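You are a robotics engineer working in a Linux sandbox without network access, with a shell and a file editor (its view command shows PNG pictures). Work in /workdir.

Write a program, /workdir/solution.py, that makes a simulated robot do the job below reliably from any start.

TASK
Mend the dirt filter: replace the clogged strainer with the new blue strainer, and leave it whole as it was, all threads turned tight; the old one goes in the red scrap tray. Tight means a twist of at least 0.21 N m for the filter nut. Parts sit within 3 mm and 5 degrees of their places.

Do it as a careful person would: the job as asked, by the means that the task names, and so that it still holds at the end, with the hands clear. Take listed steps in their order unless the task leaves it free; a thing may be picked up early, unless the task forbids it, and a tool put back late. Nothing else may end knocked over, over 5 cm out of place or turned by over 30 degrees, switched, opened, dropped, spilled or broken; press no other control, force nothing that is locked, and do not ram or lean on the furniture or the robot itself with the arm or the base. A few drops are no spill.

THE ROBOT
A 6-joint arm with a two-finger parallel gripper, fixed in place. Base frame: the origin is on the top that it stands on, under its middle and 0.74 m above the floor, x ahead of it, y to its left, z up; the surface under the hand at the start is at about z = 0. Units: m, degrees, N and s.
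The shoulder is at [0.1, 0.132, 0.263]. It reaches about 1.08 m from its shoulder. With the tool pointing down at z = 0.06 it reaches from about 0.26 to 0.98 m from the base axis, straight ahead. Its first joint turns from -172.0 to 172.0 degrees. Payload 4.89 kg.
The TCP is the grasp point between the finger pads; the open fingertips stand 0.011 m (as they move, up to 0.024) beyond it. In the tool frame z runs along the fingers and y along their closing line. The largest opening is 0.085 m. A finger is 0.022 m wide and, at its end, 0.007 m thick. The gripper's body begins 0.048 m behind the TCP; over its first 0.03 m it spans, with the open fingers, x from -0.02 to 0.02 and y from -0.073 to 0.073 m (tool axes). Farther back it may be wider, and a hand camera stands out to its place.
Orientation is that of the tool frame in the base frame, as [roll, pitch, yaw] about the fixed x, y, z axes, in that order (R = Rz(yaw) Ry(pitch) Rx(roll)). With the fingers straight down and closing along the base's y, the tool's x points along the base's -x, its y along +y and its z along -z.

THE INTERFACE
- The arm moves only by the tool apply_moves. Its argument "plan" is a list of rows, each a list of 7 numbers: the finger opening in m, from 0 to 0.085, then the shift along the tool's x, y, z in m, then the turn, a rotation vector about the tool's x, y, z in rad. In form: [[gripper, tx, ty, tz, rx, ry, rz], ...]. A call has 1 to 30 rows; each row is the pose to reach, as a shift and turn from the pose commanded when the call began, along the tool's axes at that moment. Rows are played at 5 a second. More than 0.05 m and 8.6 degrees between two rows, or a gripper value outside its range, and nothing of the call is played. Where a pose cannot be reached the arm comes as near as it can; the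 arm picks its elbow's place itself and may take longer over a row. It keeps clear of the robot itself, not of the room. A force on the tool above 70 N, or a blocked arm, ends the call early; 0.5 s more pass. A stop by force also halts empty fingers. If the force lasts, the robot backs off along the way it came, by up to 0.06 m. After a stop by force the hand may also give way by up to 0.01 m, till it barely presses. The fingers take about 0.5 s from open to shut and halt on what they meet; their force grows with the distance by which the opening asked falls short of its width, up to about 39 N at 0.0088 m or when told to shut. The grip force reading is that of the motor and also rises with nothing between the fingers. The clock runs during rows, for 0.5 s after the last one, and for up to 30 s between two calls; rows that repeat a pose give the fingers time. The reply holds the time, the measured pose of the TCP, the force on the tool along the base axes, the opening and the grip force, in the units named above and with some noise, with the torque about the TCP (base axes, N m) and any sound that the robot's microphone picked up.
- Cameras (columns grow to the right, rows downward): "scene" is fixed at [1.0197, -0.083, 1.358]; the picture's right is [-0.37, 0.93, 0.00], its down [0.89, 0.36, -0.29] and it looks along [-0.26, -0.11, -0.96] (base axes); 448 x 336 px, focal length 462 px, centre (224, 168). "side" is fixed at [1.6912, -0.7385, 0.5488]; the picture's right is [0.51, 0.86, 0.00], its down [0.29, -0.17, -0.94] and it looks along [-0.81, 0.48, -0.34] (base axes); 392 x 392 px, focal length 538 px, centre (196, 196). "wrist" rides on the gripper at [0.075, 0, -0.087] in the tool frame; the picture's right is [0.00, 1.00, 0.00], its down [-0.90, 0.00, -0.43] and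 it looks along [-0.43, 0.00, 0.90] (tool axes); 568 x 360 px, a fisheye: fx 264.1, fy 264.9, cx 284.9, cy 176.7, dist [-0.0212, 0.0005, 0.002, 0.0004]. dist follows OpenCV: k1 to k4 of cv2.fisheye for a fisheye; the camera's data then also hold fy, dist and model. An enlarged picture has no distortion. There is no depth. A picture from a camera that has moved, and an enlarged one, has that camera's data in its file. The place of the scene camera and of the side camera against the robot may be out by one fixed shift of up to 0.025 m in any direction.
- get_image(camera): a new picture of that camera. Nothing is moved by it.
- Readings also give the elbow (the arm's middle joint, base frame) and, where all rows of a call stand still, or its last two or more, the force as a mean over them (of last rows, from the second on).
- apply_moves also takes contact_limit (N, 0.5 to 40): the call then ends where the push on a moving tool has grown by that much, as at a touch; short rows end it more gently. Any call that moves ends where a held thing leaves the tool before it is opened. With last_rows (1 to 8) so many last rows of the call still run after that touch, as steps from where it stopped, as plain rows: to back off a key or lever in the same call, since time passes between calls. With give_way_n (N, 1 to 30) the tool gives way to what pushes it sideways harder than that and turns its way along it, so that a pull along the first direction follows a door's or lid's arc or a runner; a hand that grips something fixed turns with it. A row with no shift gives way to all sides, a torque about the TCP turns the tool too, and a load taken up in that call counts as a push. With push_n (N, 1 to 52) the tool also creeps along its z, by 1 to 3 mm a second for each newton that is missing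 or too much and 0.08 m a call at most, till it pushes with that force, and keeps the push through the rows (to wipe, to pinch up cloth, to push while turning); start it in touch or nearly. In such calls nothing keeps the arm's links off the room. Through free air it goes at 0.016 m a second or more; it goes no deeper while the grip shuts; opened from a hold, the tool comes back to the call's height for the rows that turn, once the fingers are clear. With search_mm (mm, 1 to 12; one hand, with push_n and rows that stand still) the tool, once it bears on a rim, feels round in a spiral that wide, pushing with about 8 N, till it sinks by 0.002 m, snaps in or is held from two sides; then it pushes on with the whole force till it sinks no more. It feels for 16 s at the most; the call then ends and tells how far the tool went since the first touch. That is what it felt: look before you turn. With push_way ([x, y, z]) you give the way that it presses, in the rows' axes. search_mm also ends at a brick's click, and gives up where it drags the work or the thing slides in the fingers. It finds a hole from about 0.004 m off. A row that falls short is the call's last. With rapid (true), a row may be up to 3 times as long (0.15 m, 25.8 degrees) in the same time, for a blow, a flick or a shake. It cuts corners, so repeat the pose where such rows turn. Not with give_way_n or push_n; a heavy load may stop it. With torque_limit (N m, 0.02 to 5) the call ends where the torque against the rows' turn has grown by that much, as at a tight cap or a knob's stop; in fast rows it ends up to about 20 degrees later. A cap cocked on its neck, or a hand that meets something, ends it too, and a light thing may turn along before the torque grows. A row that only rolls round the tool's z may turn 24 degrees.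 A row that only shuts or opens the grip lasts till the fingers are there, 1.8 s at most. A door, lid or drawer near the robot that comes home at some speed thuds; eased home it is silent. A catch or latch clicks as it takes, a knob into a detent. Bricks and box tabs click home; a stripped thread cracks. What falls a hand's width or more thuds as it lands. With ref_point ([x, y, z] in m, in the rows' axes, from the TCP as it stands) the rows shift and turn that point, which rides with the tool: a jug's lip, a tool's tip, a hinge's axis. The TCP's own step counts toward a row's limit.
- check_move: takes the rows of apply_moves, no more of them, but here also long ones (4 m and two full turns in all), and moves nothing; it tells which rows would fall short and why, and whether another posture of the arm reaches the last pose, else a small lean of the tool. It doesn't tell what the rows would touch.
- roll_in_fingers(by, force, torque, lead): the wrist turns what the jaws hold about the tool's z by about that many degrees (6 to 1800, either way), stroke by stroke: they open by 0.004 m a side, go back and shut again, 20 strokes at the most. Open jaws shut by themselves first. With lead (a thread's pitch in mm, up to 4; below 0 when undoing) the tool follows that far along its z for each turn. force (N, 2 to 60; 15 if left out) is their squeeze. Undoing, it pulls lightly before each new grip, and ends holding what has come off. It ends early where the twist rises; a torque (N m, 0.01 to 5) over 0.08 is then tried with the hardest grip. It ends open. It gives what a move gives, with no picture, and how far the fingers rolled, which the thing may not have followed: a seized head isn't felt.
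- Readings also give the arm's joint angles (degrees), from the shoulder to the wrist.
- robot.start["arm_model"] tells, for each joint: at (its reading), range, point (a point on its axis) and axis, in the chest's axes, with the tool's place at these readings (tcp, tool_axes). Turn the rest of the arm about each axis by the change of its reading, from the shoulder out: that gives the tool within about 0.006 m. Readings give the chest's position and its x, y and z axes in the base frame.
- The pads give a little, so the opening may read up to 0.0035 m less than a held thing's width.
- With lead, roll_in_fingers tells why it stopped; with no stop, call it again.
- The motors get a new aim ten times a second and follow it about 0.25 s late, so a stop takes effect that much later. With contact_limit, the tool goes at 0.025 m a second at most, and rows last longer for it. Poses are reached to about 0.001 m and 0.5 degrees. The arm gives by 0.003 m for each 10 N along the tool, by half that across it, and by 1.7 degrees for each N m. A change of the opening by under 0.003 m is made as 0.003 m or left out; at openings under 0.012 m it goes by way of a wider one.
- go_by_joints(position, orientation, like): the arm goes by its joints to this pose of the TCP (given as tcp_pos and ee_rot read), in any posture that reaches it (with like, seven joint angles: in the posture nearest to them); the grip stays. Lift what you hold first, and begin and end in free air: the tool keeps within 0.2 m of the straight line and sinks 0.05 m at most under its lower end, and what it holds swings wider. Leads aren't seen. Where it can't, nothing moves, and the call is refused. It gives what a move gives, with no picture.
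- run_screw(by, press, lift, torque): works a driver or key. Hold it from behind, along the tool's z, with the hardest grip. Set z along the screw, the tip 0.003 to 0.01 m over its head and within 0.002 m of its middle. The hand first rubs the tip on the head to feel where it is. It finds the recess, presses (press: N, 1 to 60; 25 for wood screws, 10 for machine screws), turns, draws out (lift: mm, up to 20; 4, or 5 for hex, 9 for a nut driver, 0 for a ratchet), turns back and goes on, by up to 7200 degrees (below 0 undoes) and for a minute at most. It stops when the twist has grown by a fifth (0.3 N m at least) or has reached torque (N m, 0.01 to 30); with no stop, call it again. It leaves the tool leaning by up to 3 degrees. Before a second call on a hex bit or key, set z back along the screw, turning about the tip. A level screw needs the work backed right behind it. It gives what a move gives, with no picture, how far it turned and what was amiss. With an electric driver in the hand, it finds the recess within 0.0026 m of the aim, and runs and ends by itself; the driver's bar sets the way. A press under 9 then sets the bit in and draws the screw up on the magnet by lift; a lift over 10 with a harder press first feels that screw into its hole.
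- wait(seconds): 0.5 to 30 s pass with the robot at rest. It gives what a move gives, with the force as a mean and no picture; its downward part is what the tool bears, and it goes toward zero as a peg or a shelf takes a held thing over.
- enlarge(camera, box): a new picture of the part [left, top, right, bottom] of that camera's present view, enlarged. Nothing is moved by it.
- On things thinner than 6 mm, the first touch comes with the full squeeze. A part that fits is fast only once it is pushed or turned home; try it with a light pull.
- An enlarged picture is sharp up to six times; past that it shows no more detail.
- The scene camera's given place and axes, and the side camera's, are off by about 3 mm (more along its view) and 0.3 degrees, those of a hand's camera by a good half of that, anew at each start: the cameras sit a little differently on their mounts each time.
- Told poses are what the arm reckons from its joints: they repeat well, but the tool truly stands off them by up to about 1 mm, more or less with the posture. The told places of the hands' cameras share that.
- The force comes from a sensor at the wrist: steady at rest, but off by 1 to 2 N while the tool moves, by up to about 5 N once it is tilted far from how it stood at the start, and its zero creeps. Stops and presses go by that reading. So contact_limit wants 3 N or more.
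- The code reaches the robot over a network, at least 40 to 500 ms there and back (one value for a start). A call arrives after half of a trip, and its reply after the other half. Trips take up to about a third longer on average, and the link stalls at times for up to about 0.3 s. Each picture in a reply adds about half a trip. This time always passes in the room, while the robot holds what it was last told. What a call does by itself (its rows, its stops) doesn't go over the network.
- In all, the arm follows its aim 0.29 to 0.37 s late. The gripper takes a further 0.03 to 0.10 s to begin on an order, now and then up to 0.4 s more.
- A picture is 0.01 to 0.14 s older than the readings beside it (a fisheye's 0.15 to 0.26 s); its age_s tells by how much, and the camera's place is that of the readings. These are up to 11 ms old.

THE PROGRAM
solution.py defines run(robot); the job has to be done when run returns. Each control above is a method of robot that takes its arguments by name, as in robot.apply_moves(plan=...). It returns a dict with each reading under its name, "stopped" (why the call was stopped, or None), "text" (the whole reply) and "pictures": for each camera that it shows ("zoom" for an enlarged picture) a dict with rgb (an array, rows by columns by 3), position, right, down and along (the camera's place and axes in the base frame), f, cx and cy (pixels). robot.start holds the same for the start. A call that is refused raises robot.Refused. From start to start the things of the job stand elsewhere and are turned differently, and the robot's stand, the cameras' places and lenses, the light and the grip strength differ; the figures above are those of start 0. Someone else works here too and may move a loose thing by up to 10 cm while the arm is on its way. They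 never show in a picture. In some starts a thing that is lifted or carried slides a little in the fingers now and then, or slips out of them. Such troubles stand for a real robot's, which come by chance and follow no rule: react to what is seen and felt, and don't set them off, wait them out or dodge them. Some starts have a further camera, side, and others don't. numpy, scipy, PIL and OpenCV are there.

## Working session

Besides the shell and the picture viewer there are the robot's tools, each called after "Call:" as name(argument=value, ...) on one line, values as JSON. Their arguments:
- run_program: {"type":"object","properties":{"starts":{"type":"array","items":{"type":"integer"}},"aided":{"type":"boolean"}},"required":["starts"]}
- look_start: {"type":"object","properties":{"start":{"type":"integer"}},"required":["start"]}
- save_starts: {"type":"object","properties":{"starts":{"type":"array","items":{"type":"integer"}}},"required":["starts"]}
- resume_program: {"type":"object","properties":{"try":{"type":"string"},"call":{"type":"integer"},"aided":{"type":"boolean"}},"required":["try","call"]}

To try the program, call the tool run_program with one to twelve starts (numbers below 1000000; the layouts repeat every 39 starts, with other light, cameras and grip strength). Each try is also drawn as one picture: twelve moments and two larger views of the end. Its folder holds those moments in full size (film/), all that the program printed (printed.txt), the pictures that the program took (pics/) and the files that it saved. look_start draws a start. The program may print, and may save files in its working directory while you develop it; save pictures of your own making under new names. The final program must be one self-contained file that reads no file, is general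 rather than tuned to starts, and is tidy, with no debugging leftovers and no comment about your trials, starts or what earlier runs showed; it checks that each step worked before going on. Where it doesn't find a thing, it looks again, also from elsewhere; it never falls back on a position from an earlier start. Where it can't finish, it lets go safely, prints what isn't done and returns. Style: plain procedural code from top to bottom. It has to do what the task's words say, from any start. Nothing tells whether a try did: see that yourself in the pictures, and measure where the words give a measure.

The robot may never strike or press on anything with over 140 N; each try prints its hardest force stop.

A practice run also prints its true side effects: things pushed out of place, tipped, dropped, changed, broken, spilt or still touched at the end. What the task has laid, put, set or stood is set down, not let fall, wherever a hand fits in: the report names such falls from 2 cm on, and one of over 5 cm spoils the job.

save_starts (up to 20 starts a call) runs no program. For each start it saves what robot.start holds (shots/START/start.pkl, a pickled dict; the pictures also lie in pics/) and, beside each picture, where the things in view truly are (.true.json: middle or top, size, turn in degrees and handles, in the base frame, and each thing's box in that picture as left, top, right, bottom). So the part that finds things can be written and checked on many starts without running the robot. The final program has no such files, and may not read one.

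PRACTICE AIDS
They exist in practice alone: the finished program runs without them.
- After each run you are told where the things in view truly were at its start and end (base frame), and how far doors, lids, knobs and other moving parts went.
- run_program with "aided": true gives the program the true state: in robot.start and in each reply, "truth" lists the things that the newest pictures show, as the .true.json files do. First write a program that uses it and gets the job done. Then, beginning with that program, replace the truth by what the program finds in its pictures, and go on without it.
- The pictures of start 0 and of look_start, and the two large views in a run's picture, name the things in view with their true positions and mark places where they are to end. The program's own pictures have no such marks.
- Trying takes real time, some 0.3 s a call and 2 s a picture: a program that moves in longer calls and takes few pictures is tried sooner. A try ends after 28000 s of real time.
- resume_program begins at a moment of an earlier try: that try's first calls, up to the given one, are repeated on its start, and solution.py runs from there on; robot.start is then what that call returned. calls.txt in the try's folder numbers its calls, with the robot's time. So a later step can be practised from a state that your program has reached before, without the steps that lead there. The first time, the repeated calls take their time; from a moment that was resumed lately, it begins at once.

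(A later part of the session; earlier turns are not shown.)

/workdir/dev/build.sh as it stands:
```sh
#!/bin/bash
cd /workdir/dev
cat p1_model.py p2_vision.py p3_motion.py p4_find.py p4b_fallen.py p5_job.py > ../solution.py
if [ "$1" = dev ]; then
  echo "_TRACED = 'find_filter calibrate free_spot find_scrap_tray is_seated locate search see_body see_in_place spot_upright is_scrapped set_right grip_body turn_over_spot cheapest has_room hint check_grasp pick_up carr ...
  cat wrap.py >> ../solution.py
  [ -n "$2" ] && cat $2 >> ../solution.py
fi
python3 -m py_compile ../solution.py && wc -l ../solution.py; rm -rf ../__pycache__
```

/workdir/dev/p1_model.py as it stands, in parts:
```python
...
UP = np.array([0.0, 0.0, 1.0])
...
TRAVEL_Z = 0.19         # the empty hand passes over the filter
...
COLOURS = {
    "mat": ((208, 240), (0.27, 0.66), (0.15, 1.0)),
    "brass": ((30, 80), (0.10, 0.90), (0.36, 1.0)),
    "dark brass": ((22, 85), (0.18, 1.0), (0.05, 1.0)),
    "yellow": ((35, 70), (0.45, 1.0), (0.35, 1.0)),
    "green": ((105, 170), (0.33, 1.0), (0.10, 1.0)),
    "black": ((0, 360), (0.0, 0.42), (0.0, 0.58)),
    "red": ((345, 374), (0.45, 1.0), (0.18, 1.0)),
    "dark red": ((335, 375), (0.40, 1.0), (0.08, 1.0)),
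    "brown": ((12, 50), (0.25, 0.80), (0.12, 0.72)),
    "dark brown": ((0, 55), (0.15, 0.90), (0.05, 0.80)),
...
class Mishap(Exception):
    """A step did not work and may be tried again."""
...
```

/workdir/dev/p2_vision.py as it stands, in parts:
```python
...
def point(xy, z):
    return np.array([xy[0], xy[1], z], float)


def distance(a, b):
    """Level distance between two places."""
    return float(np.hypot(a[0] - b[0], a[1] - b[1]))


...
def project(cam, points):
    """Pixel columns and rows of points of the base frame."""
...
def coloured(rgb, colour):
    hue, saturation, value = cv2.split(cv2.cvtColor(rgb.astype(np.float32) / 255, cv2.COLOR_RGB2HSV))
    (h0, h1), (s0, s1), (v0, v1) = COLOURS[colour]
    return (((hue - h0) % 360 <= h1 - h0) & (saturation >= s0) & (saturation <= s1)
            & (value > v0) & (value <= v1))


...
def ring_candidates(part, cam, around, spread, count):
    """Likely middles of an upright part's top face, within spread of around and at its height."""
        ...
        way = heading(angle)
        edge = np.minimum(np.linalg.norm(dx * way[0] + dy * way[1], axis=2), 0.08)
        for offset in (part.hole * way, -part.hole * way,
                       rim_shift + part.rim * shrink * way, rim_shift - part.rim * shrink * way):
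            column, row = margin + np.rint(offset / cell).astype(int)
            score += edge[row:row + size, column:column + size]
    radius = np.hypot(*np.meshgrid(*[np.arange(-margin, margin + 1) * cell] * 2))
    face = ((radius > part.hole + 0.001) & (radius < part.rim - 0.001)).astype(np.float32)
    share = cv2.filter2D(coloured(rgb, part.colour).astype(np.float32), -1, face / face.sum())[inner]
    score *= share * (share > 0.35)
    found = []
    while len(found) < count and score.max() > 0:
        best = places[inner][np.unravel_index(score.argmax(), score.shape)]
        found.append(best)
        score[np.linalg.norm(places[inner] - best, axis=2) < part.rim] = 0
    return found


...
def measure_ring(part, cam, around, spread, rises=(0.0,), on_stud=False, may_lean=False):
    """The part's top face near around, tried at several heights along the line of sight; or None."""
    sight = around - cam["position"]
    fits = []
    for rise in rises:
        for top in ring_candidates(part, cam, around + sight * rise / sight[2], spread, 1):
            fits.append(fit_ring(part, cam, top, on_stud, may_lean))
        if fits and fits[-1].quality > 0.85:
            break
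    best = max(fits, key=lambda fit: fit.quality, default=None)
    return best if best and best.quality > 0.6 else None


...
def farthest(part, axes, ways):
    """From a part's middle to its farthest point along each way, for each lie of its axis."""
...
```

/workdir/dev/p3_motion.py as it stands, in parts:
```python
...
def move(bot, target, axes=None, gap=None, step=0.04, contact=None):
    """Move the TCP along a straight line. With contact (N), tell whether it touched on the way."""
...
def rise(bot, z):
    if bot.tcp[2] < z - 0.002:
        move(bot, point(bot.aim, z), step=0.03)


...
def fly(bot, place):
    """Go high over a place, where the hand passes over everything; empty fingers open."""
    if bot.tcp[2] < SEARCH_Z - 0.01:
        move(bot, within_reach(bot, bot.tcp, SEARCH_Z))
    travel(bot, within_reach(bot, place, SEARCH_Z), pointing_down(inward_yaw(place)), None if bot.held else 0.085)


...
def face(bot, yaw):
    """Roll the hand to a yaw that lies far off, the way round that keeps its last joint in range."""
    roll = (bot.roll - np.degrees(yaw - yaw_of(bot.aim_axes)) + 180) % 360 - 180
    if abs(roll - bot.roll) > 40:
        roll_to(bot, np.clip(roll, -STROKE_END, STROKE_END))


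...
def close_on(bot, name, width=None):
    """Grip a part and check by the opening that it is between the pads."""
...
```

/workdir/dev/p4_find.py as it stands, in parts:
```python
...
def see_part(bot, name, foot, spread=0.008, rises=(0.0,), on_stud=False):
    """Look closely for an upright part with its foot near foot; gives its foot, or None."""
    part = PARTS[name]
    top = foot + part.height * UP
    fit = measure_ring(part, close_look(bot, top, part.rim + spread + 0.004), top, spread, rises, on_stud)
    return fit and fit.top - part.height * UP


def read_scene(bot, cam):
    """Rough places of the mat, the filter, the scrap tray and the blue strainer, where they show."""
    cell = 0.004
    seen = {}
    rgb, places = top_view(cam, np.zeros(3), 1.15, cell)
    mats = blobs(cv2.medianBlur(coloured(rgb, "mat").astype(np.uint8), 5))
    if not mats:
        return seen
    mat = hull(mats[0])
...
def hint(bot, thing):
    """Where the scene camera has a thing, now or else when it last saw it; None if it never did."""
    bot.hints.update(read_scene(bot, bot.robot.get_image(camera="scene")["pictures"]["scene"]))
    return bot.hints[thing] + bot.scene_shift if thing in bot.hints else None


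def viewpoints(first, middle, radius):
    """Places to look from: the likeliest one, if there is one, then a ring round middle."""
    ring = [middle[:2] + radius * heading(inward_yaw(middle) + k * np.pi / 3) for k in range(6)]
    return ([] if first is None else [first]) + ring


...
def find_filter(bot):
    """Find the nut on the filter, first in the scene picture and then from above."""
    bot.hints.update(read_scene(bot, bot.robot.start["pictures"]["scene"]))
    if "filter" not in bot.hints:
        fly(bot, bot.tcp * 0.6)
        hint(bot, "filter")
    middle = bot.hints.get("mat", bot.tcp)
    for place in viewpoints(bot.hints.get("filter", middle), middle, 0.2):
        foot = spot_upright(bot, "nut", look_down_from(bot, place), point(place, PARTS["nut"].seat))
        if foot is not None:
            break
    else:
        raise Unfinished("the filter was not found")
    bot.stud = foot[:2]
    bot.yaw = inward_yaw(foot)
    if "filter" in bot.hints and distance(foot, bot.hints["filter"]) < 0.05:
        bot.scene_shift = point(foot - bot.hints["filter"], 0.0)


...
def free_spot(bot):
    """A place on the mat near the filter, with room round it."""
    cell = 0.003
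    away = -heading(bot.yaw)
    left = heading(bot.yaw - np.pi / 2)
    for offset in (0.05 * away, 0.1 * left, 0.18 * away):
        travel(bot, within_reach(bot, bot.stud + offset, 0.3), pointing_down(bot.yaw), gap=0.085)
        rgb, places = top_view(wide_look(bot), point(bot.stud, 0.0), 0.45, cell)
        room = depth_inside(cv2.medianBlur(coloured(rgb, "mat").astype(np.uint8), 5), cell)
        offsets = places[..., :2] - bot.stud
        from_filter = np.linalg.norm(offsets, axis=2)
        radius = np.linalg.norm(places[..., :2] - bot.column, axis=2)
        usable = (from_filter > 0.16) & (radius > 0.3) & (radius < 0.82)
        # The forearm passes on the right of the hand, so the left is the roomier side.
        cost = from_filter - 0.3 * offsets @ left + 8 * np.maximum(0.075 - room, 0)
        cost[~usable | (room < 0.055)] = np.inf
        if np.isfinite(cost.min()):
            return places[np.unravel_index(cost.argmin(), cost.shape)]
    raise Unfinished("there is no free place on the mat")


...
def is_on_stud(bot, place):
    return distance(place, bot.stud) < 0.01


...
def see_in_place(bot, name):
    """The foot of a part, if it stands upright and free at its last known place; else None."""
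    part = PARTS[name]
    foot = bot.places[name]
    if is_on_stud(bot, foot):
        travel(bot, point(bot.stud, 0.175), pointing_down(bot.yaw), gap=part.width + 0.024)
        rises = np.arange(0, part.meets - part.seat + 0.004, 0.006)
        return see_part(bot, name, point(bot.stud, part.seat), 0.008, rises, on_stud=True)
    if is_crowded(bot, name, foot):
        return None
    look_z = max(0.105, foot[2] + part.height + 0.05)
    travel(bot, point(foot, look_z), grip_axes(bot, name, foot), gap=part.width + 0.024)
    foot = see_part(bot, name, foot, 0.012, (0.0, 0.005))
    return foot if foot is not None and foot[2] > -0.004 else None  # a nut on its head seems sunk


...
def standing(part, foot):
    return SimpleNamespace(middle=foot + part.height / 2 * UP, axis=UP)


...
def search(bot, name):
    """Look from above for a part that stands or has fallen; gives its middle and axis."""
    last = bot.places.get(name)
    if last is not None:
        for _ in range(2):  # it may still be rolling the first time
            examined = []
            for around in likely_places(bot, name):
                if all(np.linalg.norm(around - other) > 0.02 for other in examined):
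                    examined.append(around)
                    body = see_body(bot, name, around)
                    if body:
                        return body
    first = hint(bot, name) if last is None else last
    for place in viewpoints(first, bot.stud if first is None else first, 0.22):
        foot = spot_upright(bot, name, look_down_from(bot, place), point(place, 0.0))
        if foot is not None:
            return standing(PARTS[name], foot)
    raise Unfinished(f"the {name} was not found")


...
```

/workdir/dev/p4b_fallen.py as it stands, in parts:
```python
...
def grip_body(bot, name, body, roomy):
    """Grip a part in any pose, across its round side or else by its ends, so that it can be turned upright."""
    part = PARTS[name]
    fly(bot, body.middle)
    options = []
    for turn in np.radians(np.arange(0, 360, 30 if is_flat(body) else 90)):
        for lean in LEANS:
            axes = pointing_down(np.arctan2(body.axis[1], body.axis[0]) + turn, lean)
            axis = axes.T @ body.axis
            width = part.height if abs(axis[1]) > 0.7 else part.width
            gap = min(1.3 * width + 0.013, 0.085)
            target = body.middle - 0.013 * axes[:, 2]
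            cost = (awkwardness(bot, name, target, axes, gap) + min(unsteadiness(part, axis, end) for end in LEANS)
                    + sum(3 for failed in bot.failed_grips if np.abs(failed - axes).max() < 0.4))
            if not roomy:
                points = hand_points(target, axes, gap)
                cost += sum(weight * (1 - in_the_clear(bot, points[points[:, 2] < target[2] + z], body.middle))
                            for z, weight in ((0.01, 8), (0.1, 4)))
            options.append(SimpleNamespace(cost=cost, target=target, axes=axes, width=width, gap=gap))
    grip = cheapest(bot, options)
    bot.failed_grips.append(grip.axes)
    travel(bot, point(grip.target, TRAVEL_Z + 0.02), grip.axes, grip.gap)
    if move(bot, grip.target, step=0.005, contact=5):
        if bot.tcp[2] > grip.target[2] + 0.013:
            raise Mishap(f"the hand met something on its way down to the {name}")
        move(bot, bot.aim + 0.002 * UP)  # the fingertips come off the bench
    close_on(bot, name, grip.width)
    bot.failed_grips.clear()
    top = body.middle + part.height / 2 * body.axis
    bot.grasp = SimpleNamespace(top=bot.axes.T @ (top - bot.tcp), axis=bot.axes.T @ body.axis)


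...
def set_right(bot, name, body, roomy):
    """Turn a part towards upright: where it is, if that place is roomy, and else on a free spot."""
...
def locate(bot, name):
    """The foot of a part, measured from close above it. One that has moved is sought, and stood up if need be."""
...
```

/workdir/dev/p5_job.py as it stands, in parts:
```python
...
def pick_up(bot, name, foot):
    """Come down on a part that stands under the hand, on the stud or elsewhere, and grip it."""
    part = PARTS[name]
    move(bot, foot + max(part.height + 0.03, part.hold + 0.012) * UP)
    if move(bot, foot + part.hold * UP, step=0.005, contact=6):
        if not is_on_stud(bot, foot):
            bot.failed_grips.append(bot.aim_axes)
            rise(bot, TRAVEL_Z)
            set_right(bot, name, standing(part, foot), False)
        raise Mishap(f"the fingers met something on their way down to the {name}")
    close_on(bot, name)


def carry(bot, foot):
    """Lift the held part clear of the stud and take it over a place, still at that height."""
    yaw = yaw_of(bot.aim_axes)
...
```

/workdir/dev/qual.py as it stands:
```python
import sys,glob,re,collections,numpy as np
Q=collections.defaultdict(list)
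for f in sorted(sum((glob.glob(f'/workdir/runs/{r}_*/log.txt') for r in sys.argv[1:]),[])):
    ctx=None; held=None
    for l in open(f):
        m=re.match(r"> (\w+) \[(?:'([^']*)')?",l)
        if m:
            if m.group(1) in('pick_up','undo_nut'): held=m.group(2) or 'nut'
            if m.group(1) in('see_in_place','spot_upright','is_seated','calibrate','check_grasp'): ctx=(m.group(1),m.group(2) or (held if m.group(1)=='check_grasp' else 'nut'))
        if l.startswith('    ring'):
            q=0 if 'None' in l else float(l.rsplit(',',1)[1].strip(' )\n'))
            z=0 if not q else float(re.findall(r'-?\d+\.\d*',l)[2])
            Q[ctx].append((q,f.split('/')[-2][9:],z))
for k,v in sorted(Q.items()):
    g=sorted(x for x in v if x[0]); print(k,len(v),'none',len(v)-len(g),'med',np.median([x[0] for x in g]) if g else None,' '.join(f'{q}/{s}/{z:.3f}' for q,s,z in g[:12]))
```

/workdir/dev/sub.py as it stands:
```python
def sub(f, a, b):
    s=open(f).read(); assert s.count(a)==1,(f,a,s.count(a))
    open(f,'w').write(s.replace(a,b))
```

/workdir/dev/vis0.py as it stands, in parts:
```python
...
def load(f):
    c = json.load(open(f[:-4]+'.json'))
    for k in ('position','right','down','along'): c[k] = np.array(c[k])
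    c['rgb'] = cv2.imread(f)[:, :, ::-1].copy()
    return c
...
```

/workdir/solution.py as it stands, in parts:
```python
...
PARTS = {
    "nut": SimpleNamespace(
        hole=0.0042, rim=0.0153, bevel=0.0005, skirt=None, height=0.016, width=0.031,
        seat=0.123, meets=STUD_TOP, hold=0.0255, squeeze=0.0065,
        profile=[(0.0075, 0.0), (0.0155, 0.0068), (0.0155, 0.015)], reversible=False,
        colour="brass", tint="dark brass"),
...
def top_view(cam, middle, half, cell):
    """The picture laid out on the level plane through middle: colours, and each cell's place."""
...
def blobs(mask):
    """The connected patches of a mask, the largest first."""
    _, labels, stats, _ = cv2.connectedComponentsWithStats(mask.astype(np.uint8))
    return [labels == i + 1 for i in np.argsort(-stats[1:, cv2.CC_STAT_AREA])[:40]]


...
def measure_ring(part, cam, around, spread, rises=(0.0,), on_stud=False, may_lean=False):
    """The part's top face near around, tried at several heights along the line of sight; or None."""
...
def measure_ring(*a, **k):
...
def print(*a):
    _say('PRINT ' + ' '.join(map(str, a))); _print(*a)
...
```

```bash
cd /workdir/dev && sed -i 's/^for k,v in sorted(Q.items()):/for k,v in sorted(Q.items(),key=str):/' qual.py && python3 qual.py 012 | cut -c1-170; python3 - <<'E'
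from sub import sub
sub('p2_vision.py','''    share = cv2.filter2D(coloured(rgb, part.colour).astype(np.float32), -1, face / face.sum())[inner]
''','''    glare = (rgb.min(axis=2) > 215) & (part.colour == "brass")
    share = cv2.filter2D((coloured(rgb, part.colour) | glare).astype(np.float32), -1, face / face.sum())[inner]
''')
sub('p2_vision.py','best.quality > 0.6 else','best.quality > 0.74 else')
sub('p4_find.py','''    """Where the scene camera has a thing, now or else when it last saw it; None if it never did."""
    bot.hints.update(read_scene(bot, bot.robot.get_image(camera="scene")["pictures"]["scene"]))
''','''    """Where the scene camera has seen a thing, or sees it now; None if it does not."""
    if thing not in bot.hints:
        bot.hints = {**read_scene(bot.robot.get_image(camera="scene")["pictures"]["scene"]), **bot.hints}
''')
sub('p4_find.py','def read_scene(bot, cam):','def read_scene(cam):')
sub('p4_find.py','''    bot.hints.update(read_scene(bot, bot.robot.start["pictures"]["scene"]))
''','''    bot.hints = read_scene(bot.robot.start["pictures"]["scene"])
''')
sub('p4_find.py','''    first = hint(bot, name) if last is None else last
    for place in viewpoints(first, bot.stud if first is None else first, 0.22):
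''','''    for place in viewpoints(hint(bot, name) if last is None else last, bot.stud, 0.27):
''')
sub('p4_find.py','''    return foot if foot is not None and foot[2] > -0.004 else None''','''    return foot if foot is not None and -0.004 < foot[2] < 0.008 else None''')
sub('p4b_fallen.py','''    fly(bot, body.middle)
    options''','''    middle = point(body.middle, max(body.middle[2], -farthest(part, body.axis, -UP)[2]))
    fly(bot, middle)
    options''')
sub('p4b_fallen.py','target = body.middle - 0.013','target = middle - 0.013')
sub('p4b_fallen.py','+ z], body.middle))','+ z], middle))')
sub('p4b_fallen.py','top = body.middle + part.height','top = middle + part.height')
sub('p5_job.py','''    if move(bot, foot + part.hold * UP, step=0.005, contact=6):
        if not is_on_stud(bot, foot):
            bot.failed_grips.append(bot.aim_axes)
            rise(bot, TRAVEL_Z)
            set_right(bot, name, standing(part, foot), False)
        raise Mishap(f"the fingers met something on their way down to the {name}")
    close_on(bot, name)
''','''    try:
        if move(bot, foot + part.hold * UP, step=0.005, contact=6):
            raise Mishap(f"the fingers met something on their way down to the {name}")
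        close_on(bot, name)
    except Mishap:
        rise(bot, TRAVEL_Z)
        if not is_on_stud(bot, foot) and distance(locate(bot, name), foot) < 0.003:  # it needs another grip
            bot.failed_grips.append(bot.aim_axes)
            set_right(bot, name, standing(part, foot), False)
        raise
''')
E
./build.sh; ls /workdir/shots; ls /workdir/shots/15 /workdir/shots/15/pics
```

```text
('calibrate', 'nut') 60 none 0 med 0.98 0.87/12/0.139 0.94/12/0.141 0.95/1/0.143 0.95/9/0.141 0.96/10/0.140 0.96/6/0.142 0.96/9/0.140 0.97/1/0.143 0.97/10/0.139 0.97/11/0
('check_grasp', 'blue strainer') 13 none 0 med 0.9 0.76/12/0.187 0.83/12/0.190 0.84/5/0.190 0.89/11/0.190 0.89/13/0.191 0.89/6/0.190 0.9/12/0.192 0.94/1/0.190 0.94/7/0.19
('check_grasp', 'bowl') 43 none 0 med 0.98 0.89/3/0.211 0.9/13/0.211 0.9/7/0.210 0.91/12/0.211 0.92/1/0.212 0.92/6/0.211 0.93/3/0.212 0.93/9/0.211 0.93/9/0.212 0.94/11/0.
('check_grasp', 'clogged strainer') 51 none 0 med 0.99 0.89/4/0.189 0.9/4/0.049 0.91/11/0.189 0.92/12/0.189 0.92/4/0.049 0.92/5/0.189 0.92/6/0.190 0.93/4/0.049 0.94/12/0.
('check_grasp', 'nut') 69 none 23 med 1.0 0.96/11/0.157 0.96/11/0.159 0.96/4/0.157 0.96/8/0.159 0.97/12/0.159 0.97/6/0.158 0.97/6/0.159 0.97/8/0.159 0.99/1/0.157 0.99/1/0
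('check_grasp', 'ring magnet') 44 none 0 med 0.98 0.9/8/0.155 0.91/8/0.155 0.92/11/0.155 0.93/13/0.155 0.93/3/0.156 0.93/3/0.156 0.93/7/0.155 0.93/7/0.156 0.94/11/0.155 0
('check_grasp', 'seal collar') 43 none 0 med 0.97 0.86/8/0.153 0.9/13/0.152 0.9/7/0.153 0.91/7/0.152 0.93/11/0.152 0.93/12/0.153 0.93/13/0.152 0.93/3/0.153 0.93/8/0.152 0
('is_seated', 'blue strainer') 23 none 1 med 1.0 0.95/1/0.092 0.99/13/0.091 1.0/1/0.011 1.0/11/0.011 1.0/11/0.091 1.0/12/0.010 1.0/12/0.011 1.0/12/0.011 1.0/12/0.091 1.0/
('is_seated', 'bowl') 20 none 0 med 1.0 0.96/9/0.113 0.97/1/0.113 0.97/12/0.113 0.97/3/0.114 0.97/8/0.113 0.99/13/0.113 0.99/5/0.113 0.99/6/0.113 0.99/7/0.113 1.0/1/0.008
('is_seated', 'nut') 10 none 0 med 1.0 0.97/11/0.139 0.99/5/0.139 0.99/7/0.139 0.99/8/0.139 1.0/1/0.139 1.0/12/0.139 1.0/13/0.138 1.0/3/0.139 1.0/6/0.139 1.0/9/0.139
('is_seated', 'ring magnet') 22 none 1 med 0.99 0.92/5/0.068 0.98/12/0.103 0.98/6/0.067 0.98/9/0.103 0.99/11/0.067 0.99/13/0.067 0.99/3/0.068 0.99/5/0.067 0.99/7/0.067 0.
('is_seated', 'seal collar') 20 none 0 med 1.0 0.99/13/0.014 0.99/5/0.014 1.0/1/0.015 1.0/1/0.123 1.0/11/0.015 1.0/11/0.122 1.0/12/0.014 1.0/12/0.122 1.0/13/0.122 1.0/3/0
None 14 none 2 med 0.96 0.74/1/0.137 0.89/5/0.136 0.91/13/0.132 0.94/10/0.136 0.94/7/0.135 0.96/3/0.144 0.96/4/0.137 0.96/9/0.139 0.97/6/0.139 0.97/8/0.141 0.99/11/0.137 
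1298 ../solution.py
0
1
10
11
12
13
14
15
16
17
18
19
2
3
39
4
40
5
6
7
8
9
/workdir/shots/15:
pics
start.pkl

/workdir/shots/15/pics:
000_scene.json
000_scene.png
000_scene.true.json
000_side.json
000_side.png
000_side.true.json
000_wrist.json
000_wrist.png
000_wrist.true.json
```

```bash
cd /workdir/dev && python3 - <<'E'
from sub import sub
sub('p2_vision.py','best.quality > 0.74 else','best.quality > 0.6 else')
sub('p4_find.py','''    return fit and fit.top - part.height * UP
''','''    return fit.top - part.height * UP if fit and fit.quality > 0.73 else None
''')
E
./build.sh
cat > t20.py <<'E'
import sys,glob,pickle,os
exec(open('/workdir/solution.py').read())
for f in sorted(glob.glob('/workdir/runs/01[0-9]_*/replies.pkl')):
    rec=pickle.load(open(f,'rb'))
    T={t['name']:t for k,r in rec[:12][::-1] if isinstance(r,dict) for t in r.get('truth',[])}
    w=[r['pictures']['wrist'] for k,r in rec if k=='get_image' and 'wrist' in r['pictures']]
    if not w or 'filter head' not in T: continue
    cam=dict(w[0],rgb=cv2.imdecode(w[0]['rgb'],1)); stud=T['filter head']['centre']
    cs=ring_candidates(PARTS['nut'],cam,point(stud,0.139)+[0.01,0.01,0],0.22,4)
    u,v=project(cam,point(stud,0.139)+[0.01,0,0])
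    print(f.split('/')[-2],[round(distance(c,stud),3) for c in cs],cam['rgb'][int(v),int(u)])
E
python3 t20.py
```

```text
1298 ../solution.py
010_start0 [0.005, 0.042, 0.019, 0.027] [230 223 134]
010_start1 [0.005, 0.234, 0.045, 0.234] [250 238 193]
010_start2 [0.001, 0.213, 0.02, 0.04] [253 243 134]
010_start3 [0.001, 0.191, 0.156, 0.046] [252 253 160]
012_start1 [0.005, 0.234, 0.047, 0.249] [250 238 193]
012_start10 [0.005, 0.041, 0.02, 0.017] [249 241 163]
012_start11 [0.001, 0.225, 0.041, 0.017] [255 255 145]
012_start12 [0.004, 0.193, 0.265, 0.27] [253 249 222]
012_start13 [0.005, 0.165, 0.169, 0.197] [255 255 222]
012_start3 [0.001, 0.19, 0.156, 0.046] [255 254 169]
012_start4 [0.002, 0.161, 0.231, 0.047] [255 255 213]
012_start5 [0.002, 0.204, 0.237, 0.046] [230 234 172]
012_start6 [0.005, 0.02, 0.187, 0.04] [255 223 111]
012_start7 [0.001, 0.192, 0.014, 0.04] [251 249 180]
012_start8 [0.001, 0.231, 0.243, 0.047] [250 250 136]
012_start9 [0.004, 0.204, 0.192, 0.235] [255 255 226]
013_start12 [0.004, 0.194, 0.267, 0.265] [251 249 212]
013_start15 [0.003, 0.16, 0.161, 0.207] [255 255 243]
013_start16 [0.003, 0.042, 0.018, 0.026] [228 228 128]
013_start18 [0.003, 0.226, 0.187, 0.046] [239 242 203]
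013_start3 [0.002, 0.192, 0.158, 0.211] [255 254 164]
013_start4 [0.002, 0.162, 0.192, 0.225] [255 255 193]
013_start5 [0.003, 0.2, 0.229, 0.045] [227 230 155]
013_start7 [0.001, 0.196, 0.185, 0.047] [251 247 169]
014_start40 [0.003, 0.231, 0.246, 0.232] [251 244 155]
014_start43 [0.003, 0.165, 0.198, 0.241] [255 255 240]
014_start44 [0.003, 0.202, 0.235, 0.209] [253 241 143]
014_start49 [0.001, 0.26, 0.046, 0.017] [255 255 150]
014_start51 [0.007, 0.194, 0.267, 0.28] [226 216 184]
014_start54 [0.003, 0.16, 0.16, 0.207] [255 255 226]
014_start55 [0.002, 0.019, 0.042, 0.028] [255 238 128]
014_start56 [0.003, 0.018, 0.044, 0.017] [255 255 197]
014_start57 [0.006, 0.189, 0.226, 0.042] [249 246 202]
016_start10 [0.005, 0.043, 0.02, 0.019] [237 227 145]
016_start14 [0.002, 0.214, 0.223, 0.199] [242 213 108]
016_start15 [0.002, 0.155, 0.156, 0.205] [254 255 245]
016_start16 [0.002, 0.018, 0.042, 0.017] [215 221 130]
016_start17 [0.004, 0.02, 0.044, 0.235] [255 250 155]
016_start4 [0.0, 0.16, 0.047, 0.222] [252 252 206]
016_start41 [0.003, 0.212, 0.018, 0.202] [249 246 150]
016_start45 [0.001, 0.019, 0.044, 0.045] [227 213 116]
016_start47 [0.006, 0.04, 0.02, 0.238] [241 238 164]
016_start48 [0.002, 0.203, 0.044, 0.016] [252 243 145]
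016_start51 [0.007, 0.194, 0.267, 0.28] [234 225 190]
016_start7 [0.001, 0.194, 0.042, 0.181] [244 242 170]
```

Call:
save_starts(starts=[78,79,80,81,82,83,84,85,86,87,88,89,90,91,92,93,94,95,96,97])

```text
shots/78: start.pkl, pics/000_scene.true.json, pics/000_wrist.true.json, pics/000_side.true.json
shots/79: start.pkl, pics/000_scene.true.json, pics/000_wrist.true.json, pics/000_side.true.json
shots/80: start.pkl, pics/000_scene.true.json, pics/000_wrist.true.json, pics/000_side.true.json
shots/81: start.pkl, pics/000_scene.true.json, pics/000_wrist.true.json, pics/000_side.true.json
shots/82: start.pkl, pics/000_scene.true.json, pics/000_wrist.true.json, pics/000_side.true.json
shots/83: start.pkl, pics/000_scene.true.json, pics/000_wrist.true.json, pics/000_side.true.json
shots/84: start.pkl, pics/000_scene.true.json, pics/000_wrist.true.json, pics/000_side.true.json
shots/85: start.pkl, pics/000_scene.true.json, pics/000_wrist.true.json, pics/000_side.true.json
shots/86: start.pkl, pics/000_scene.true.json, pics/000_wrist.true.json, pics/000_side.true.json
shots/87: start.pkl, pics/000_scene.true.json, pics/000_wrist.true.json, pics/000_side.true.json
shots/88: start.pkl, pics/000_scene.true.json, pics/000_wrist.true.json, pics/000_side.true.json
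shots/89: start.pkl, pics/000_scene.true.json, pics/000_wrist.true.json, pics/000_side.true.json
shots/90: start.pkl, pics/000_scene.true.json, pics/000_wrist.true.json, pics/000_side.true.json
shots/91: start.pkl, pics/000_scene.true.json, pics/000_wrist.true.json, pics/000_side.true.json
shots/92: start.pkl, pics/000_scene.true.json, pics/000_wrist.true.json, pics/000_side.true.json
shots/93: start.pkl, pics/000_scene.true.json, pics/000_wrist.true.json, pics/000_side.true.json
shots/94: start.pkl, pics/000_scene.true.json, pics/000_wrist.true.json, pics/000_side.true.json
shots/95: start.pkl, pics/000_scene.true.json, pics/000_wrist.true.json, pics/000_side.true.json
shots/96: start.pkl, pics/000_scene.true.json, pics/000_wrist.true.json, pics/000_side.true.json
shots/97: start.pkl, pics/000_scene.true.json, pics/000_wrist.true.json, pics/000_side.true.json
```

Call:
save_starts(starts=[117,118,119,120,121,122,123,124,125,126,127,128,129,130,131,132,133,134,135,136])

```text
shots/117: start.pkl, pics/000_scene.true.json, pics/000_wrist.true.json, pics/000_side.true.json
shots/118: start.pkl, pics/000_scene.true.json, pics/000_wrist.true.json, pics/000_side.true.json
shots/119: start.pkl, pics/000_scene.true.json, pics/000_wrist.true.json, pics/000_side.true.json
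shots/120: start.pkl, pics/000_scene.true.json, pics/000_wrist.true.json, pics/000_side.true.json
shots/121: start.pkl, pics/000_scene.true.json, pics/000_wrist.true.json, pics/000_side.true.json
shots/122: start.pkl, pics/000_scene.true.json, pics/000_wrist.true.json, pics/000_side.true.json
shots/123: start.pkl, pics/000_scene.true.json, pics/000_wrist.true.json, pics/000_side.true.json
shots/124: start.pkl, pics/000_scene.true.json, pics/000_wrist.true.json, pics/000_side.true.json
shots/125: start.pkl, pics/000_scene.true.json, pics/000_wrist.true.json, pics/000_side.true.json
shots/126: start.pkl, pics/000_scene.true.json, pics/000_wrist.true.json, pics/000_side.true.json
shots/127: start.pkl, pics/000_scene.true.json, pics/000_wrist.true.json, pics/000_side.true.json
shots/128: start.pkl, pics/000_scene.true.json, pics/000_wrist.true.json, pics/000_side.true.json
shots/129: start.pkl, pics/000_scene.true.json, pics/000_wrist.true.json, pics/000_side.true.json
shots/130: start.pkl, pics/000_scene.true.json, pics/000_wrist.true.json, pics/000_side.true.json
shots/131: start.pkl, pics/000_scene.true.json, pics/000_wrist.true.json, pics/000_side.true.json
shots/132: start.pkl, pics/000_scene.true.json, pics/000_wrist.true.json, pics/000_side.true.json
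shots/133: start.pkl, pics/000_scene.true.json, pics/000_wrist.true.json, pics/000_side.true.json
shots/134: start.pkl, pics/000_scene.true.json, pics/000_wrist.true.json, pics/000_side.true.json
shots/135: start.pkl, pics/000_scene.true.json, pics/000_wrist.true.json, pics/000_side.true.json
shots/136: start.pkl, pics/000_scene.true.json, pics/000_wrist.true.json, pics/000_side.true.json
```

```bash
cd /workdir/dev && cat > t21.py <<'E'
import sys,glob,pickle,os,json
exec(open('/workdir/solution.py').read())
np.set_printoptions(precision=2,suppress=True,linewidth=200)
for n in sorted(map(int,os.listdir('/workdir/shots'))):
    s=pickle.load(open(f'/workdir/shots/{n}/start.pkl','rb'))
    T={}
    for f in glob.glob(f'/workdir/shots/{n}/pics/*.true.json'):
        j=json.load(open(f)); j=j if isinstance(j,list) else j['things']
        T.update({t['name']:t for t in j})
    seen=read_scene(s['pictures']['scene'])
    line=f'{n:4d}'
    for k,t in (('filter','filter head'),('scrap tray','scrap'),('blue strainer','blue strainer')):
        c=T.get(t) and T[t].get('centre',T[t].get('top'))
        line+='    -  ' if k not in seen else '    ?  ' if not c else f' {distance(seen[k],c):6.3f}'
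    for cname in ('scene','wrist'):
        cam=s['pictures'][cname]; stud=np.array(T['filter head']['centre'])
        rgb,pl=top_view(cam,point(stud,0),0.4,0.004)
        hsv=cv2.cvtColor(rgb.astype(np.float32)/255,cv2.COLOR_RGB2HSV)
        loose=(hsv[...,0]>190)&(hsv[...,0]<260)&(hsv[...,1]>0.2)
        m=cv2.erode(blobs(loose)[0].astype(np.uint8),None,iterations=3)>0
        line+=f' | {np.percentile(hsv[m][:,0],[5,95]).round()} {np.percentile(hsv[m][:,1],[5,95])} {coloured(rgb,"mat")[m].mean():.2f}'
    print(line)
E
python3 t21.py
```

```text
   0  0.010  0.019  0.022 | [220. 222.] [0.34 0.44] 1.00 | [220. 223.] [0.39 0.5 ] 1.00
   1  0.035  0.018  0.016 | [220. 224.] [0.37 0.44] 1.00 | [221. 224.] [0.38 0.47] 1.00
   2  0.013  0.015  0.014 | [220. 222.] [0.41 0.5 ] 1.00 | [221. 223.] [0.39 0.47] 1.00
   3  0.013  0.013  0.017 | [222. 225.] [0.38 0.47] 0.99 | [221. 224.] [0.41 0.49] 0.99
   4  0.013  0.015  0.022 | [218. 221.] [0.41 0.52] 1.00 | [218. 222.] [0.43 0.52] 1.00
   5  0.019  0.016  0.021 | [218. 222.] [0.34 0.43] 0.98 | [218. 220.] [0.42 0.5 ] 0.99
   6  0.022  0.026  0.021 | [221. 225.] [0.34 0.41] 1.00 | [220. 225.] [0.33 0.45] 1.00
   7  0.042  0.019  0.014 | [219. 222.] [0.39 0.48] 0.99 | [220. 221.] [0.41 0.48] 1.00
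   8  0.023  0.026  0.036 | [220. 224.] [0.35 0.43] 1.00 | [220. 224.] [0.39 0.47] 0.99
   9  0.024  0.006  0.010 | [221. 224.] [0.37 0.43] 1.00 | [218. 221.] [0.4  0.49] 0.99
  10  0.007  0.011  0.012 | [224. 227.] [0.35 0.45] 1.00 | [222. 224.] [0.39 0.48] 1.00
  11  0.033  0.016  0.011 | [220. 222.] [0.4  0.51] 0.99 | [220. 222.] [0.42 0.49] 0.99
  12  0.009  0.023  0.020 | [212. 223.] [0.35 0.45] 0.95 | [221. 224.] [0.39 0.48] 1.00
  13  0.030  0.015  0.012 | [218. 223.] [0.37 0.44] 1.00 | [217. 219.] [0.42 0.47] 1.00
  14  0.021  0.023  0.018 | [219. 223.] [0.36 0.46] 1.00 | [219. 223.] [0.35 0.48] 1.00
  15  0.017  0.013  0.010 | [219. 223.] [0.38 0.49] 0.99 | [220. 222.] [0.4  0.47] 1.00
  16  0.019  0.023  0.016 | [219. 223.] [0.38 0.45] 1.00 | [217. 219.] [0.49 0.59] 1.00
  17  0.010  0.020  0.023 | [220. 223.] [0.39 0.49] 0.99 | [220. 222.] [0.41 0.5 ] 1.00
  18  0.008  0.027  0.022 | [220. 223.] [0.37 0.46] 0.99 | [219. 221.] [0.44 0.54] 1.00
  19  0.021  0.015  0.007 | [218. 221.] [0.41 0.52] 0.99 | [219. 221.] [0.36 0.47] 1.00
  39  0.023  0.014  0.020 | [222. 224.] [0.38 0.48] 0.99 | [220. 223.] [0.39 0.48] 1.00
  40  0.031  0.025  0.020 | [220. 223.] [0.38 0.47] 1.00 | [220. 223.] [0.37 0.5 ] 1.00
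  78  0.024  0.016  0.019 | [220. 224.] [0.38 0.45] 1.00 | [220. 222.] [0.4  0.48] 1.00
  79  0.010  0.019  0.012 | [221. 224.] [0.38 0.44] 1.00 | [219. 222.] [0.4  0.52] 0.99
  80  0.034  0.010  0.013 | [221. 224.] [0.37 0.46] 1.00 | [220. 224.] [0.4  0.51] 1.00
  81  0.015  0.013    -   | [225. 231.] [0.25 0.36] 0.83 | [219. 224.] [0.35 0.46] 1.00
  82  0.019  0.016  0.014 | [221. 225.] [0.34 0.44] 1.00 | [220. 224.] [0.35 0.44] 1.00
  83  0.031  0.020  0.017 | [220. 225.] [0.33 0.43] 1.00 | [221. 224.] [0.3  0.43] 0.99
  84  0.015  0.024  0.015 | [220. 224.] [0.34 0.41] 1.00 | [220. 224.] [0.36 0.46] 1.00
  85  0.008  0.018  0.017 | [221. 224.] [0.34 0.44] 1.00 | [218. 220.] [0.37 0.49] 1.00
  86  0.029  0.015  0.019 | [220. 222.] [0.39 0.48] 0.99 | [219. 221.] [0.42 0.54] 0.99
  87  0.012  0.016  0.017 | [221. 223.] [0.41 0.5 ] 0.99 | [221. 224.] [0.45 0.54] 1.00
  88  0.002  0.014  0.011 | [220. 223.] [0.32 0.41] 1.00 | [220. 223.] [0.34 0.47] 1.00
  89  0.004  0.021  0.022 | [219. 222.] [0.39 0.46] 0.99 | [217. 221.] [0.39 0.53] 0.99
  90  0.030  0.018  0.016 | [205. 221.] [0.35 0.49] 0.92 | [218. 220.] [0.45 0.55] 1.00
  91  0.009  0.019  0.015 | [221. 224.] [0.36 0.43] 1.00 | [219. 221.] [0.39 0.47] 1.00
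  92  0.011  0.032  0.025 | [221. 224.] [0.39 0.44] 1.00 | [223. 226.] [0.35 0.43] 0.99
  93  0.032  0.020  0.016 | [221. 225.] [0.36 0.44] 0.99 | [221. 223.] [0.4  0.49] 1.00
  94  0.017  0.020  0.018 | [221. 223.] [0.38 0.47] 0.99 | [219. 222.] [0.35 0.47] 1.00
  95  0.029  0.013  0.017 | [220. 222.] [0.4  0.48] 0.99 | [218. 224.] [0.37 0.49] 1.00
  96  0.010  0.016  0.022 | [219. 221.] [0.42 0.51] 1.00 | [220. 223.] [0.42 0.51] 0.99
  97  0.031  0.025  0.017 | [219. 221.] [0.4  0.49] 0.99 | [219. 221.] [0.44 0.53] 1.00
 117  0.013  0.016  0.015 | [219. 223.] [0.38 0.49] 0.99 | [219. 221.] [0.39 0.48] 1.00
 118  0.032  0.009  0.018 | [218. 220.] [0.45 0.54] 1.00 | [218. 221.] [0.4  0.52] 0.99
 119  0.028  0.001  0.005 | [216. 219.] [0.47 0.55] 0.99 | [219. 222.] [0.41 0.51] 1.00
 120  0.012  0.016  0.021 | [221. 224.] [0.38 0.49] 0.99 | [220. 223.] [0.43 0.54] 0.99
 121  0.024  0.016  0.009 | [219. 221.] [0.4 0.5] 0.99 | [220. 223.] [0.4  0.51] 0.99
 122  0.025  0.019  0.010 | [219. 222.] [0.4  0.47] 0.99 | [221. 224.] [0.39 0.5 ] 0.99
 123  0.017  0.011  0.006 | [220. 222.] [0.37 0.48] 0.99 | [217. 220.] [0.43 0.53] 0.99
 124  0.014  0.006  0.011 | [220. 223.] [0.34 0.47] 1.00 | [219. 222.] [0.39 0.49] 0.99
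 125    -    0.014  0.014 | [219. 221.] [0.41 0.5 ] 1.00 | [212. 220.] [0.36 0.52] 0.99
 126  0.011  0.028  0.018 | [218. 222.] [0.36 0.46] 0.95 | [220. 224.] [0.36 0.44] 1.00
 127  0.017  0.003  0.006 | [222. 227.] [0.31 0.4 ] 1.00 | [219. 223.] [0.37 0.5 ] 0.98
 128  0.031  0.023  0.022 | [218. 222.] [0.34 0.42] 1.00 | [219. 221.] [0.38 0.5 ] 1.00
 129  0.032  0.014  0.011 | [220. 222.] [0.4  0.48] 0.99 | [218. 220.] [0.43 0.51] 0.99
 130  0.035  0.011  0.017 | [220. 224.] [0.41 0.48] 0.99 | [218. 220.] [0.44 0.54] 1.00
 131  0.030  0.013  0.014 | [222. 225.] [0.38 0.46] 1.00 | [219. 222.] [0.36 0.46] 1.00
 132  0.007  0.016  0.018 | [219. 222.] [0.43 0.52] 0.99 | [219. 224.] [0.35 0.44] 1.00
 133  0.027  0.012  0.021 | [220. 223.] [0.38 0.45] 1.00 | [219. 222.] [0.4  0.49] 0.99
 134  0.010  0.014  0.018 | [225. 230.] [0.27 0.37] 0.96 | [220. 223.] [0.36 0.46] 1.00
 135  0.018  0.010  0.017 | [214. 222.] [0.37 0.49] 0.96 | [218. 221.] [0.45 0.55] 1.00
 136  0.030  0.020  0.014 | [220. 225.] [0.4  0.47] 1.00 | [220. 222.] [0.47 0.56] 1.00
```

```bash
cd /workdir/dev && python3 - <<'E'
from sub import sub
sub('p1_model.py','"mat": ((208, 240), (0.27, 0.66), (0.15, 1.0)),','"mat": ((208, 242), (0.21, 0.72), (0.15, 1.0)),')
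sub('p4_find.py','''        offsets = places[..., :2] - bot.stud
''','''        for place in bot.places.values():
            room = np.minimum(room, np.linalg.norm(places[..., :2] - place[:2], axis=2) - 0.02)
        offsets = places[..., :2] - bot.stud
''')
E
./build.sh; python3 t21.py | awk '$2=="-"||$3=="-"||$4=="-"||$2>0.045||$3>0.045||$4>0.045'
cat > t22.py <<'E'
# face colours and a set of (part, context, cam, top) for robustness tests
import sys,glob,pickle,os,re,collections
exec(open('/workdir/solution.py').read())
np.set_printoptions(precision=2,suppress=True,linewidth=200)
S=[]
for f in sorted(sum((glob.glob(f'/workdir/runs/{r}_*/log.txt') for r in sys.argv[1:]),[])):
    if not os.path.exists(f[:-7]+'replies.pkl'): continue
    rec=pickle.load(open(f[:-7]+'replies.pkl','rb')); ctx=None; held=None
    for l in open(f):
        m=re.match(r"> (\w+) \[(?:'([^']*)')?",l)
        if m:
            if m.group(1) in('pick_up','undo_nut'): held=m.group(2) or 'nut'
            if m.group(1) in('see_in_place','spot_upright','is_seated','calibrate','check_grasp'): ctx=(m.group(1),m.group(2) or (held if m.group(1)=='check_grasp' else 'nut'))
        m=re.match(r"  #(\d+) enlarge",l)
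        if m: n=int(m.group(1))
        if l.startswith('    ring') and 'None' not in l and float(l.rsplit(',',1)[1].strip(' )\n'))>0.7:
            top=np.array(list(map(float,re.findall(r'-?\d+\.\d*',l)[:3])))
            S.append((f.split('/')[-2],ctx,rec[n][1]['pictures']['zoom'],top))
pickle.dump(S,open('/tmp/zooms.pkl','wb'))
H=collections.defaultdict(list)
for run,(c,name),cam,top in S:
    part=PARTS[name]; cam=dict(cam,rgb=cv2.imdecode(cam['rgb'],1))
    top=ring_candidates(part,cam,top,0.006,1)[0]
    rgb,pl=top_view(cam,top,0.03,0.0005); r=np.linalg.norm(pl-top,axis=2); face=(r>part.hole+0.001)&(r<part.rim-0.001)
    hsv=cv2.cvtColor(rgb.astype(np.float32)/255,cv2.COLOR_RGB2HSV)[face]
    if name=='ring magnet': hsv[:,0]=(hsv[:,0]+180)%360+180
    H[name].append([*np.median(hsv,0),coloured(rgb,part.colour)[face].mean()])
for k,v in H.items(): print(k,COLOURS[PARTS[k].colour],len(v),'min',np.min(v,0),'max',np.max(v,0))
E
python3 t22.py 016
```

```text
1300 ../solution.py
  81  0.015  0.013    -   | [225. 231.] [0.25 0.36] 1.00 | [219. 224.] [0.35 0.46] 1.00
 125    -    0.014  0.014 | [219. 221.] [0.41 0.5 ] 1.00 | [212. 220.] [0.36 0.52] 1.00
nut ((30, 80), (0.1, 0.9), (0.36, 1.0)) 116 min [38.98  0.22  0.47  0.77] max [65.71  0.72  1.    1.  ]
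seal collar ((105, 170), (0.33, 1.0), (0.1, 1.0)) 65 min [121.82   0.46   0.27   0.9 ] max [141.43   0.6    0.64   1.  ]
bowl ((0, 360), (0.0, 0.42), (0.0, 0.58)) 63 min [15.    0.01  0.15  0.92] max [240.     0.22   0.33   1.  ]
ring magnet ((345, 374), (0.45, 1.0), (0.18, 1.0)) 66 min [361.26   0.56   0.47   0.87] max [366.27   0.73   0.92   1.  ]
clogged strainer ((12, 50), (0.25, 0.8), (0.12, 0.72)) 43 min [24.83  0.34  0.17  0.83] max [33.33  0.54  0.53  1.  ]
blue strainer ((205, 240), (0.27, 1.0), (0.15, 1.0)) 41 min [216.41   0.55   0.46   0.9 ] max [219.79   0.76   0.95   1.  ]
```

```bash
cd /workdir/dev && python3 - <<'E'
from sub import sub
sub('p1_model.py','"green": ((105, 170), (0.33, 1.0), (0.10, 1.0)),','"green": ((100, 170), (0.27, 1.0), (0.10, 1.0)),')
sub('p1_model.py','"red": ((345, 374), (0.45, 1.0), (0.18, 1.0)),','"red": ((345, 375), (0.40, 1.0), (0.18, 1.0)),')
sub('p1_model.py','"brown": ((12, 50), (0.25, 0.80), (0.12, 0.72)),','"brown": ((10, 52), (0.18, 0.85), (0.08, 0.80)),')
E
./build.sh; python3 t21.py | awk '$2=="-"||$3=="-"||$4=="-"||$2>0.045||$3>0.045||$4>0.045'
cat > t23.py <<'E'
import sys,pickle,collections
from multiprocessing import Pool
exec(open('/workdir/solution.py').read())
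np.set_printoptions(precision=2,suppress=True,linewidth=200)
S=pickle.load(open('/tmp/zooms.pkl','rb'))
def one(i):
    run,(c,name),cam,top=S[i]; rng=np.random.default_rng(i)
    part=PARTS[name]; im=cv2.imdecode(cam['rgb'],1); on=c in('is_seated','see_in_place') and top[2]>0.085 and name!='nut'
    kw=dict(on_stud=on,may_lean=c=='check_grasp')
    a=measure_ring(part,dict(cam,rgb=im),top,0.008,(0,0.004,-0.004),**kw)
    x=im.astype(np.float32); g=x.mean(2,keepdims=True); x=g+(x-g)*rng.uniform(0.75,1.1); x*=rng.uniform(0.75,1.35)*(1+rng.uniform(-0.07,0.07,3))
    x=cv2.GaussianBlur(x,(0,0),rng.uniform(0.3,1.5))+rng.normal(0,rng.uniform(0,5),x.shape)
    b=measure_ring(part,dict(cam,rgb=x.clip(0,255).astype(np.uint8)),top+rng.uniform(-1,1,3)*[0.004,0.004,0.002],0.008,(0,0.004,-0.004),**kw)
    return c,name,a.quality,b.quality if b else 0,(distance(a.top,b.top)*1000,abs(a.top[2]-b.top[2])*1000) if b else (0,0)
cv2.setNumThreads(1)
R=collections.defaultdict(list)
for r in Pool(4).map(one,range(len(S))): R[r[:2]].append([r[2],r[3],*r[4]])
for k,v in sorted(R.items()): v=np.array(v); print(k,len(v),'q',np.sort(v[:,1])[:4],'dxy',np.sort(v[:,2])[-3:],'dz',np.sort(v[:,3])[-3:])
E
time OMP_NUM_THREADS=1 python3 t23.py
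```

```text
1300 ../solution.py
  81  0.015  0.013    -   | [225. 231.] [0.25 0.36] 1.00 | [219. 224.] [0.35 0.46] 1.00
 125    -    0.014  0.014 | [219. 221.] [0.41 0.5 ] 1.00 | [212. 220.] [0.36 0.52] 1.00
('calibrate', 'nut') 55 q [0.91 0.92 0.95 0.95] dxy [0.3  0.33 0.37] dz [0.62 0.69 0.7 ]
('check_grasp', 'blue strainer') 10 q [0.81 0.86 0.87 0.87] dxy [0.1  0.17 0.24] dz [0.23 0.3  0.36]
('check_grasp', 'bowl') 21 q [0.86 0.86 0.88 0.88] dxy [0.1  0.1  0.12] dz [0.12 0.15 0.16]
('check_grasp', 'clogged strainer') 11 q [0.89 0.9  0.91 0.92] dxy [0.41 0.43 0.5 ] dz [0.51 0.57 0.65]
('check_grasp', 'nut') 19 q [0.91 0.91 0.93 0.93] dxy [0.46 0.59 0.6 ] dz [0.58 0.75 0.83]
('check_grasp', 'ring magnet') 21 q [0.87 0.92 0.92 0.93] dxy [0.1  0.13 0.15] dz [0.19 0.22 0.24]
('check_grasp', 'seal collar') 21 q [0.92 0.92 0.92 0.93] dxy [0.18 0.2  0.21] dz [0.29 0.34 0.34]
('is_seated', 'blue strainer') 10 q [0.96 0.98 0.98 0.99] dxy [0.14 0.17 0.17] dz [0.24 0.31 0.37]
('is_seated', 'bowl') 10 q [0.93 0.93 0.96 0.96] dxy [0.04 0.05 0.06] dz [0.05 0.06 0.1 ]
('is_seated', 'nut') 9 q [0.96 0.98 0.98 0.98] dxy [0.08 0.17 0.21] dz [0.14 0.32 0.34]
('is_seated', 'ring magnet') 10 q [1. 1. 1. 1.] dxy [0.02 0.03 0.03] dz [0.06 0.08 0.09]
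('is_seated', 'seal collar') 10 q [0.98 0.98 0.98 1.  ] dxy [0.06 0.08 0.13] dz [0.12 0.12 0.37]
('see_in_place', 'blue strainer') 11 q [0.99 0.99 0.99 0.99] dxy [0.12 0.2  0.25] dz [0.34 0.44 0.47]
('see_in_place', 'bowl') 32 q [0.84 0.89 0.91 0.92] dxy [0.07 0.08 0.08] dz [0.19 0.19 0.19]
('see_in_place', 'clogged strainer') 32 q [0.96 0.96 0.96 0.97] dxy [0.21 0.21 0.22] dz [0.36 0.37 0.39]
('see_in_place', 'nut') 22 q [0.97 0.97 0.97 0.99] dxy [0.92 0.96 1.04] dz [2.17 2.24 2.26]
('see_in_place', 'ring magnet') 35 q [0.97 0.99 1.   1.  ] dxy [0.08 0.08 0.12] dz [0.21 0.21 0.26]
('see_in_place', 'seal collar') 34 q [0.94 0.94 0.96 0.99] dxy [0.11 0.15 0.24] dz [0.66 0.87 1.12]
('spot_upright', 'blue strainer') 10 q [0.97 0.97 0.99 1.  ] dxy [0.11 0.2  0.25] dz [0.46 1.27 1.3 ]
('spot_upright', 'nut') 11 q [0.89 0.9  0.92 0.93] dxy [0.5 0.6 0.8] dz [2.32 3.4  5.1 ]
real	0m23.307s
user	0m44.090s
sys	0m1.569s
```

```bash
cd /workdir
dev/build.sh dev
```

```text
1377 ../solution.py
```

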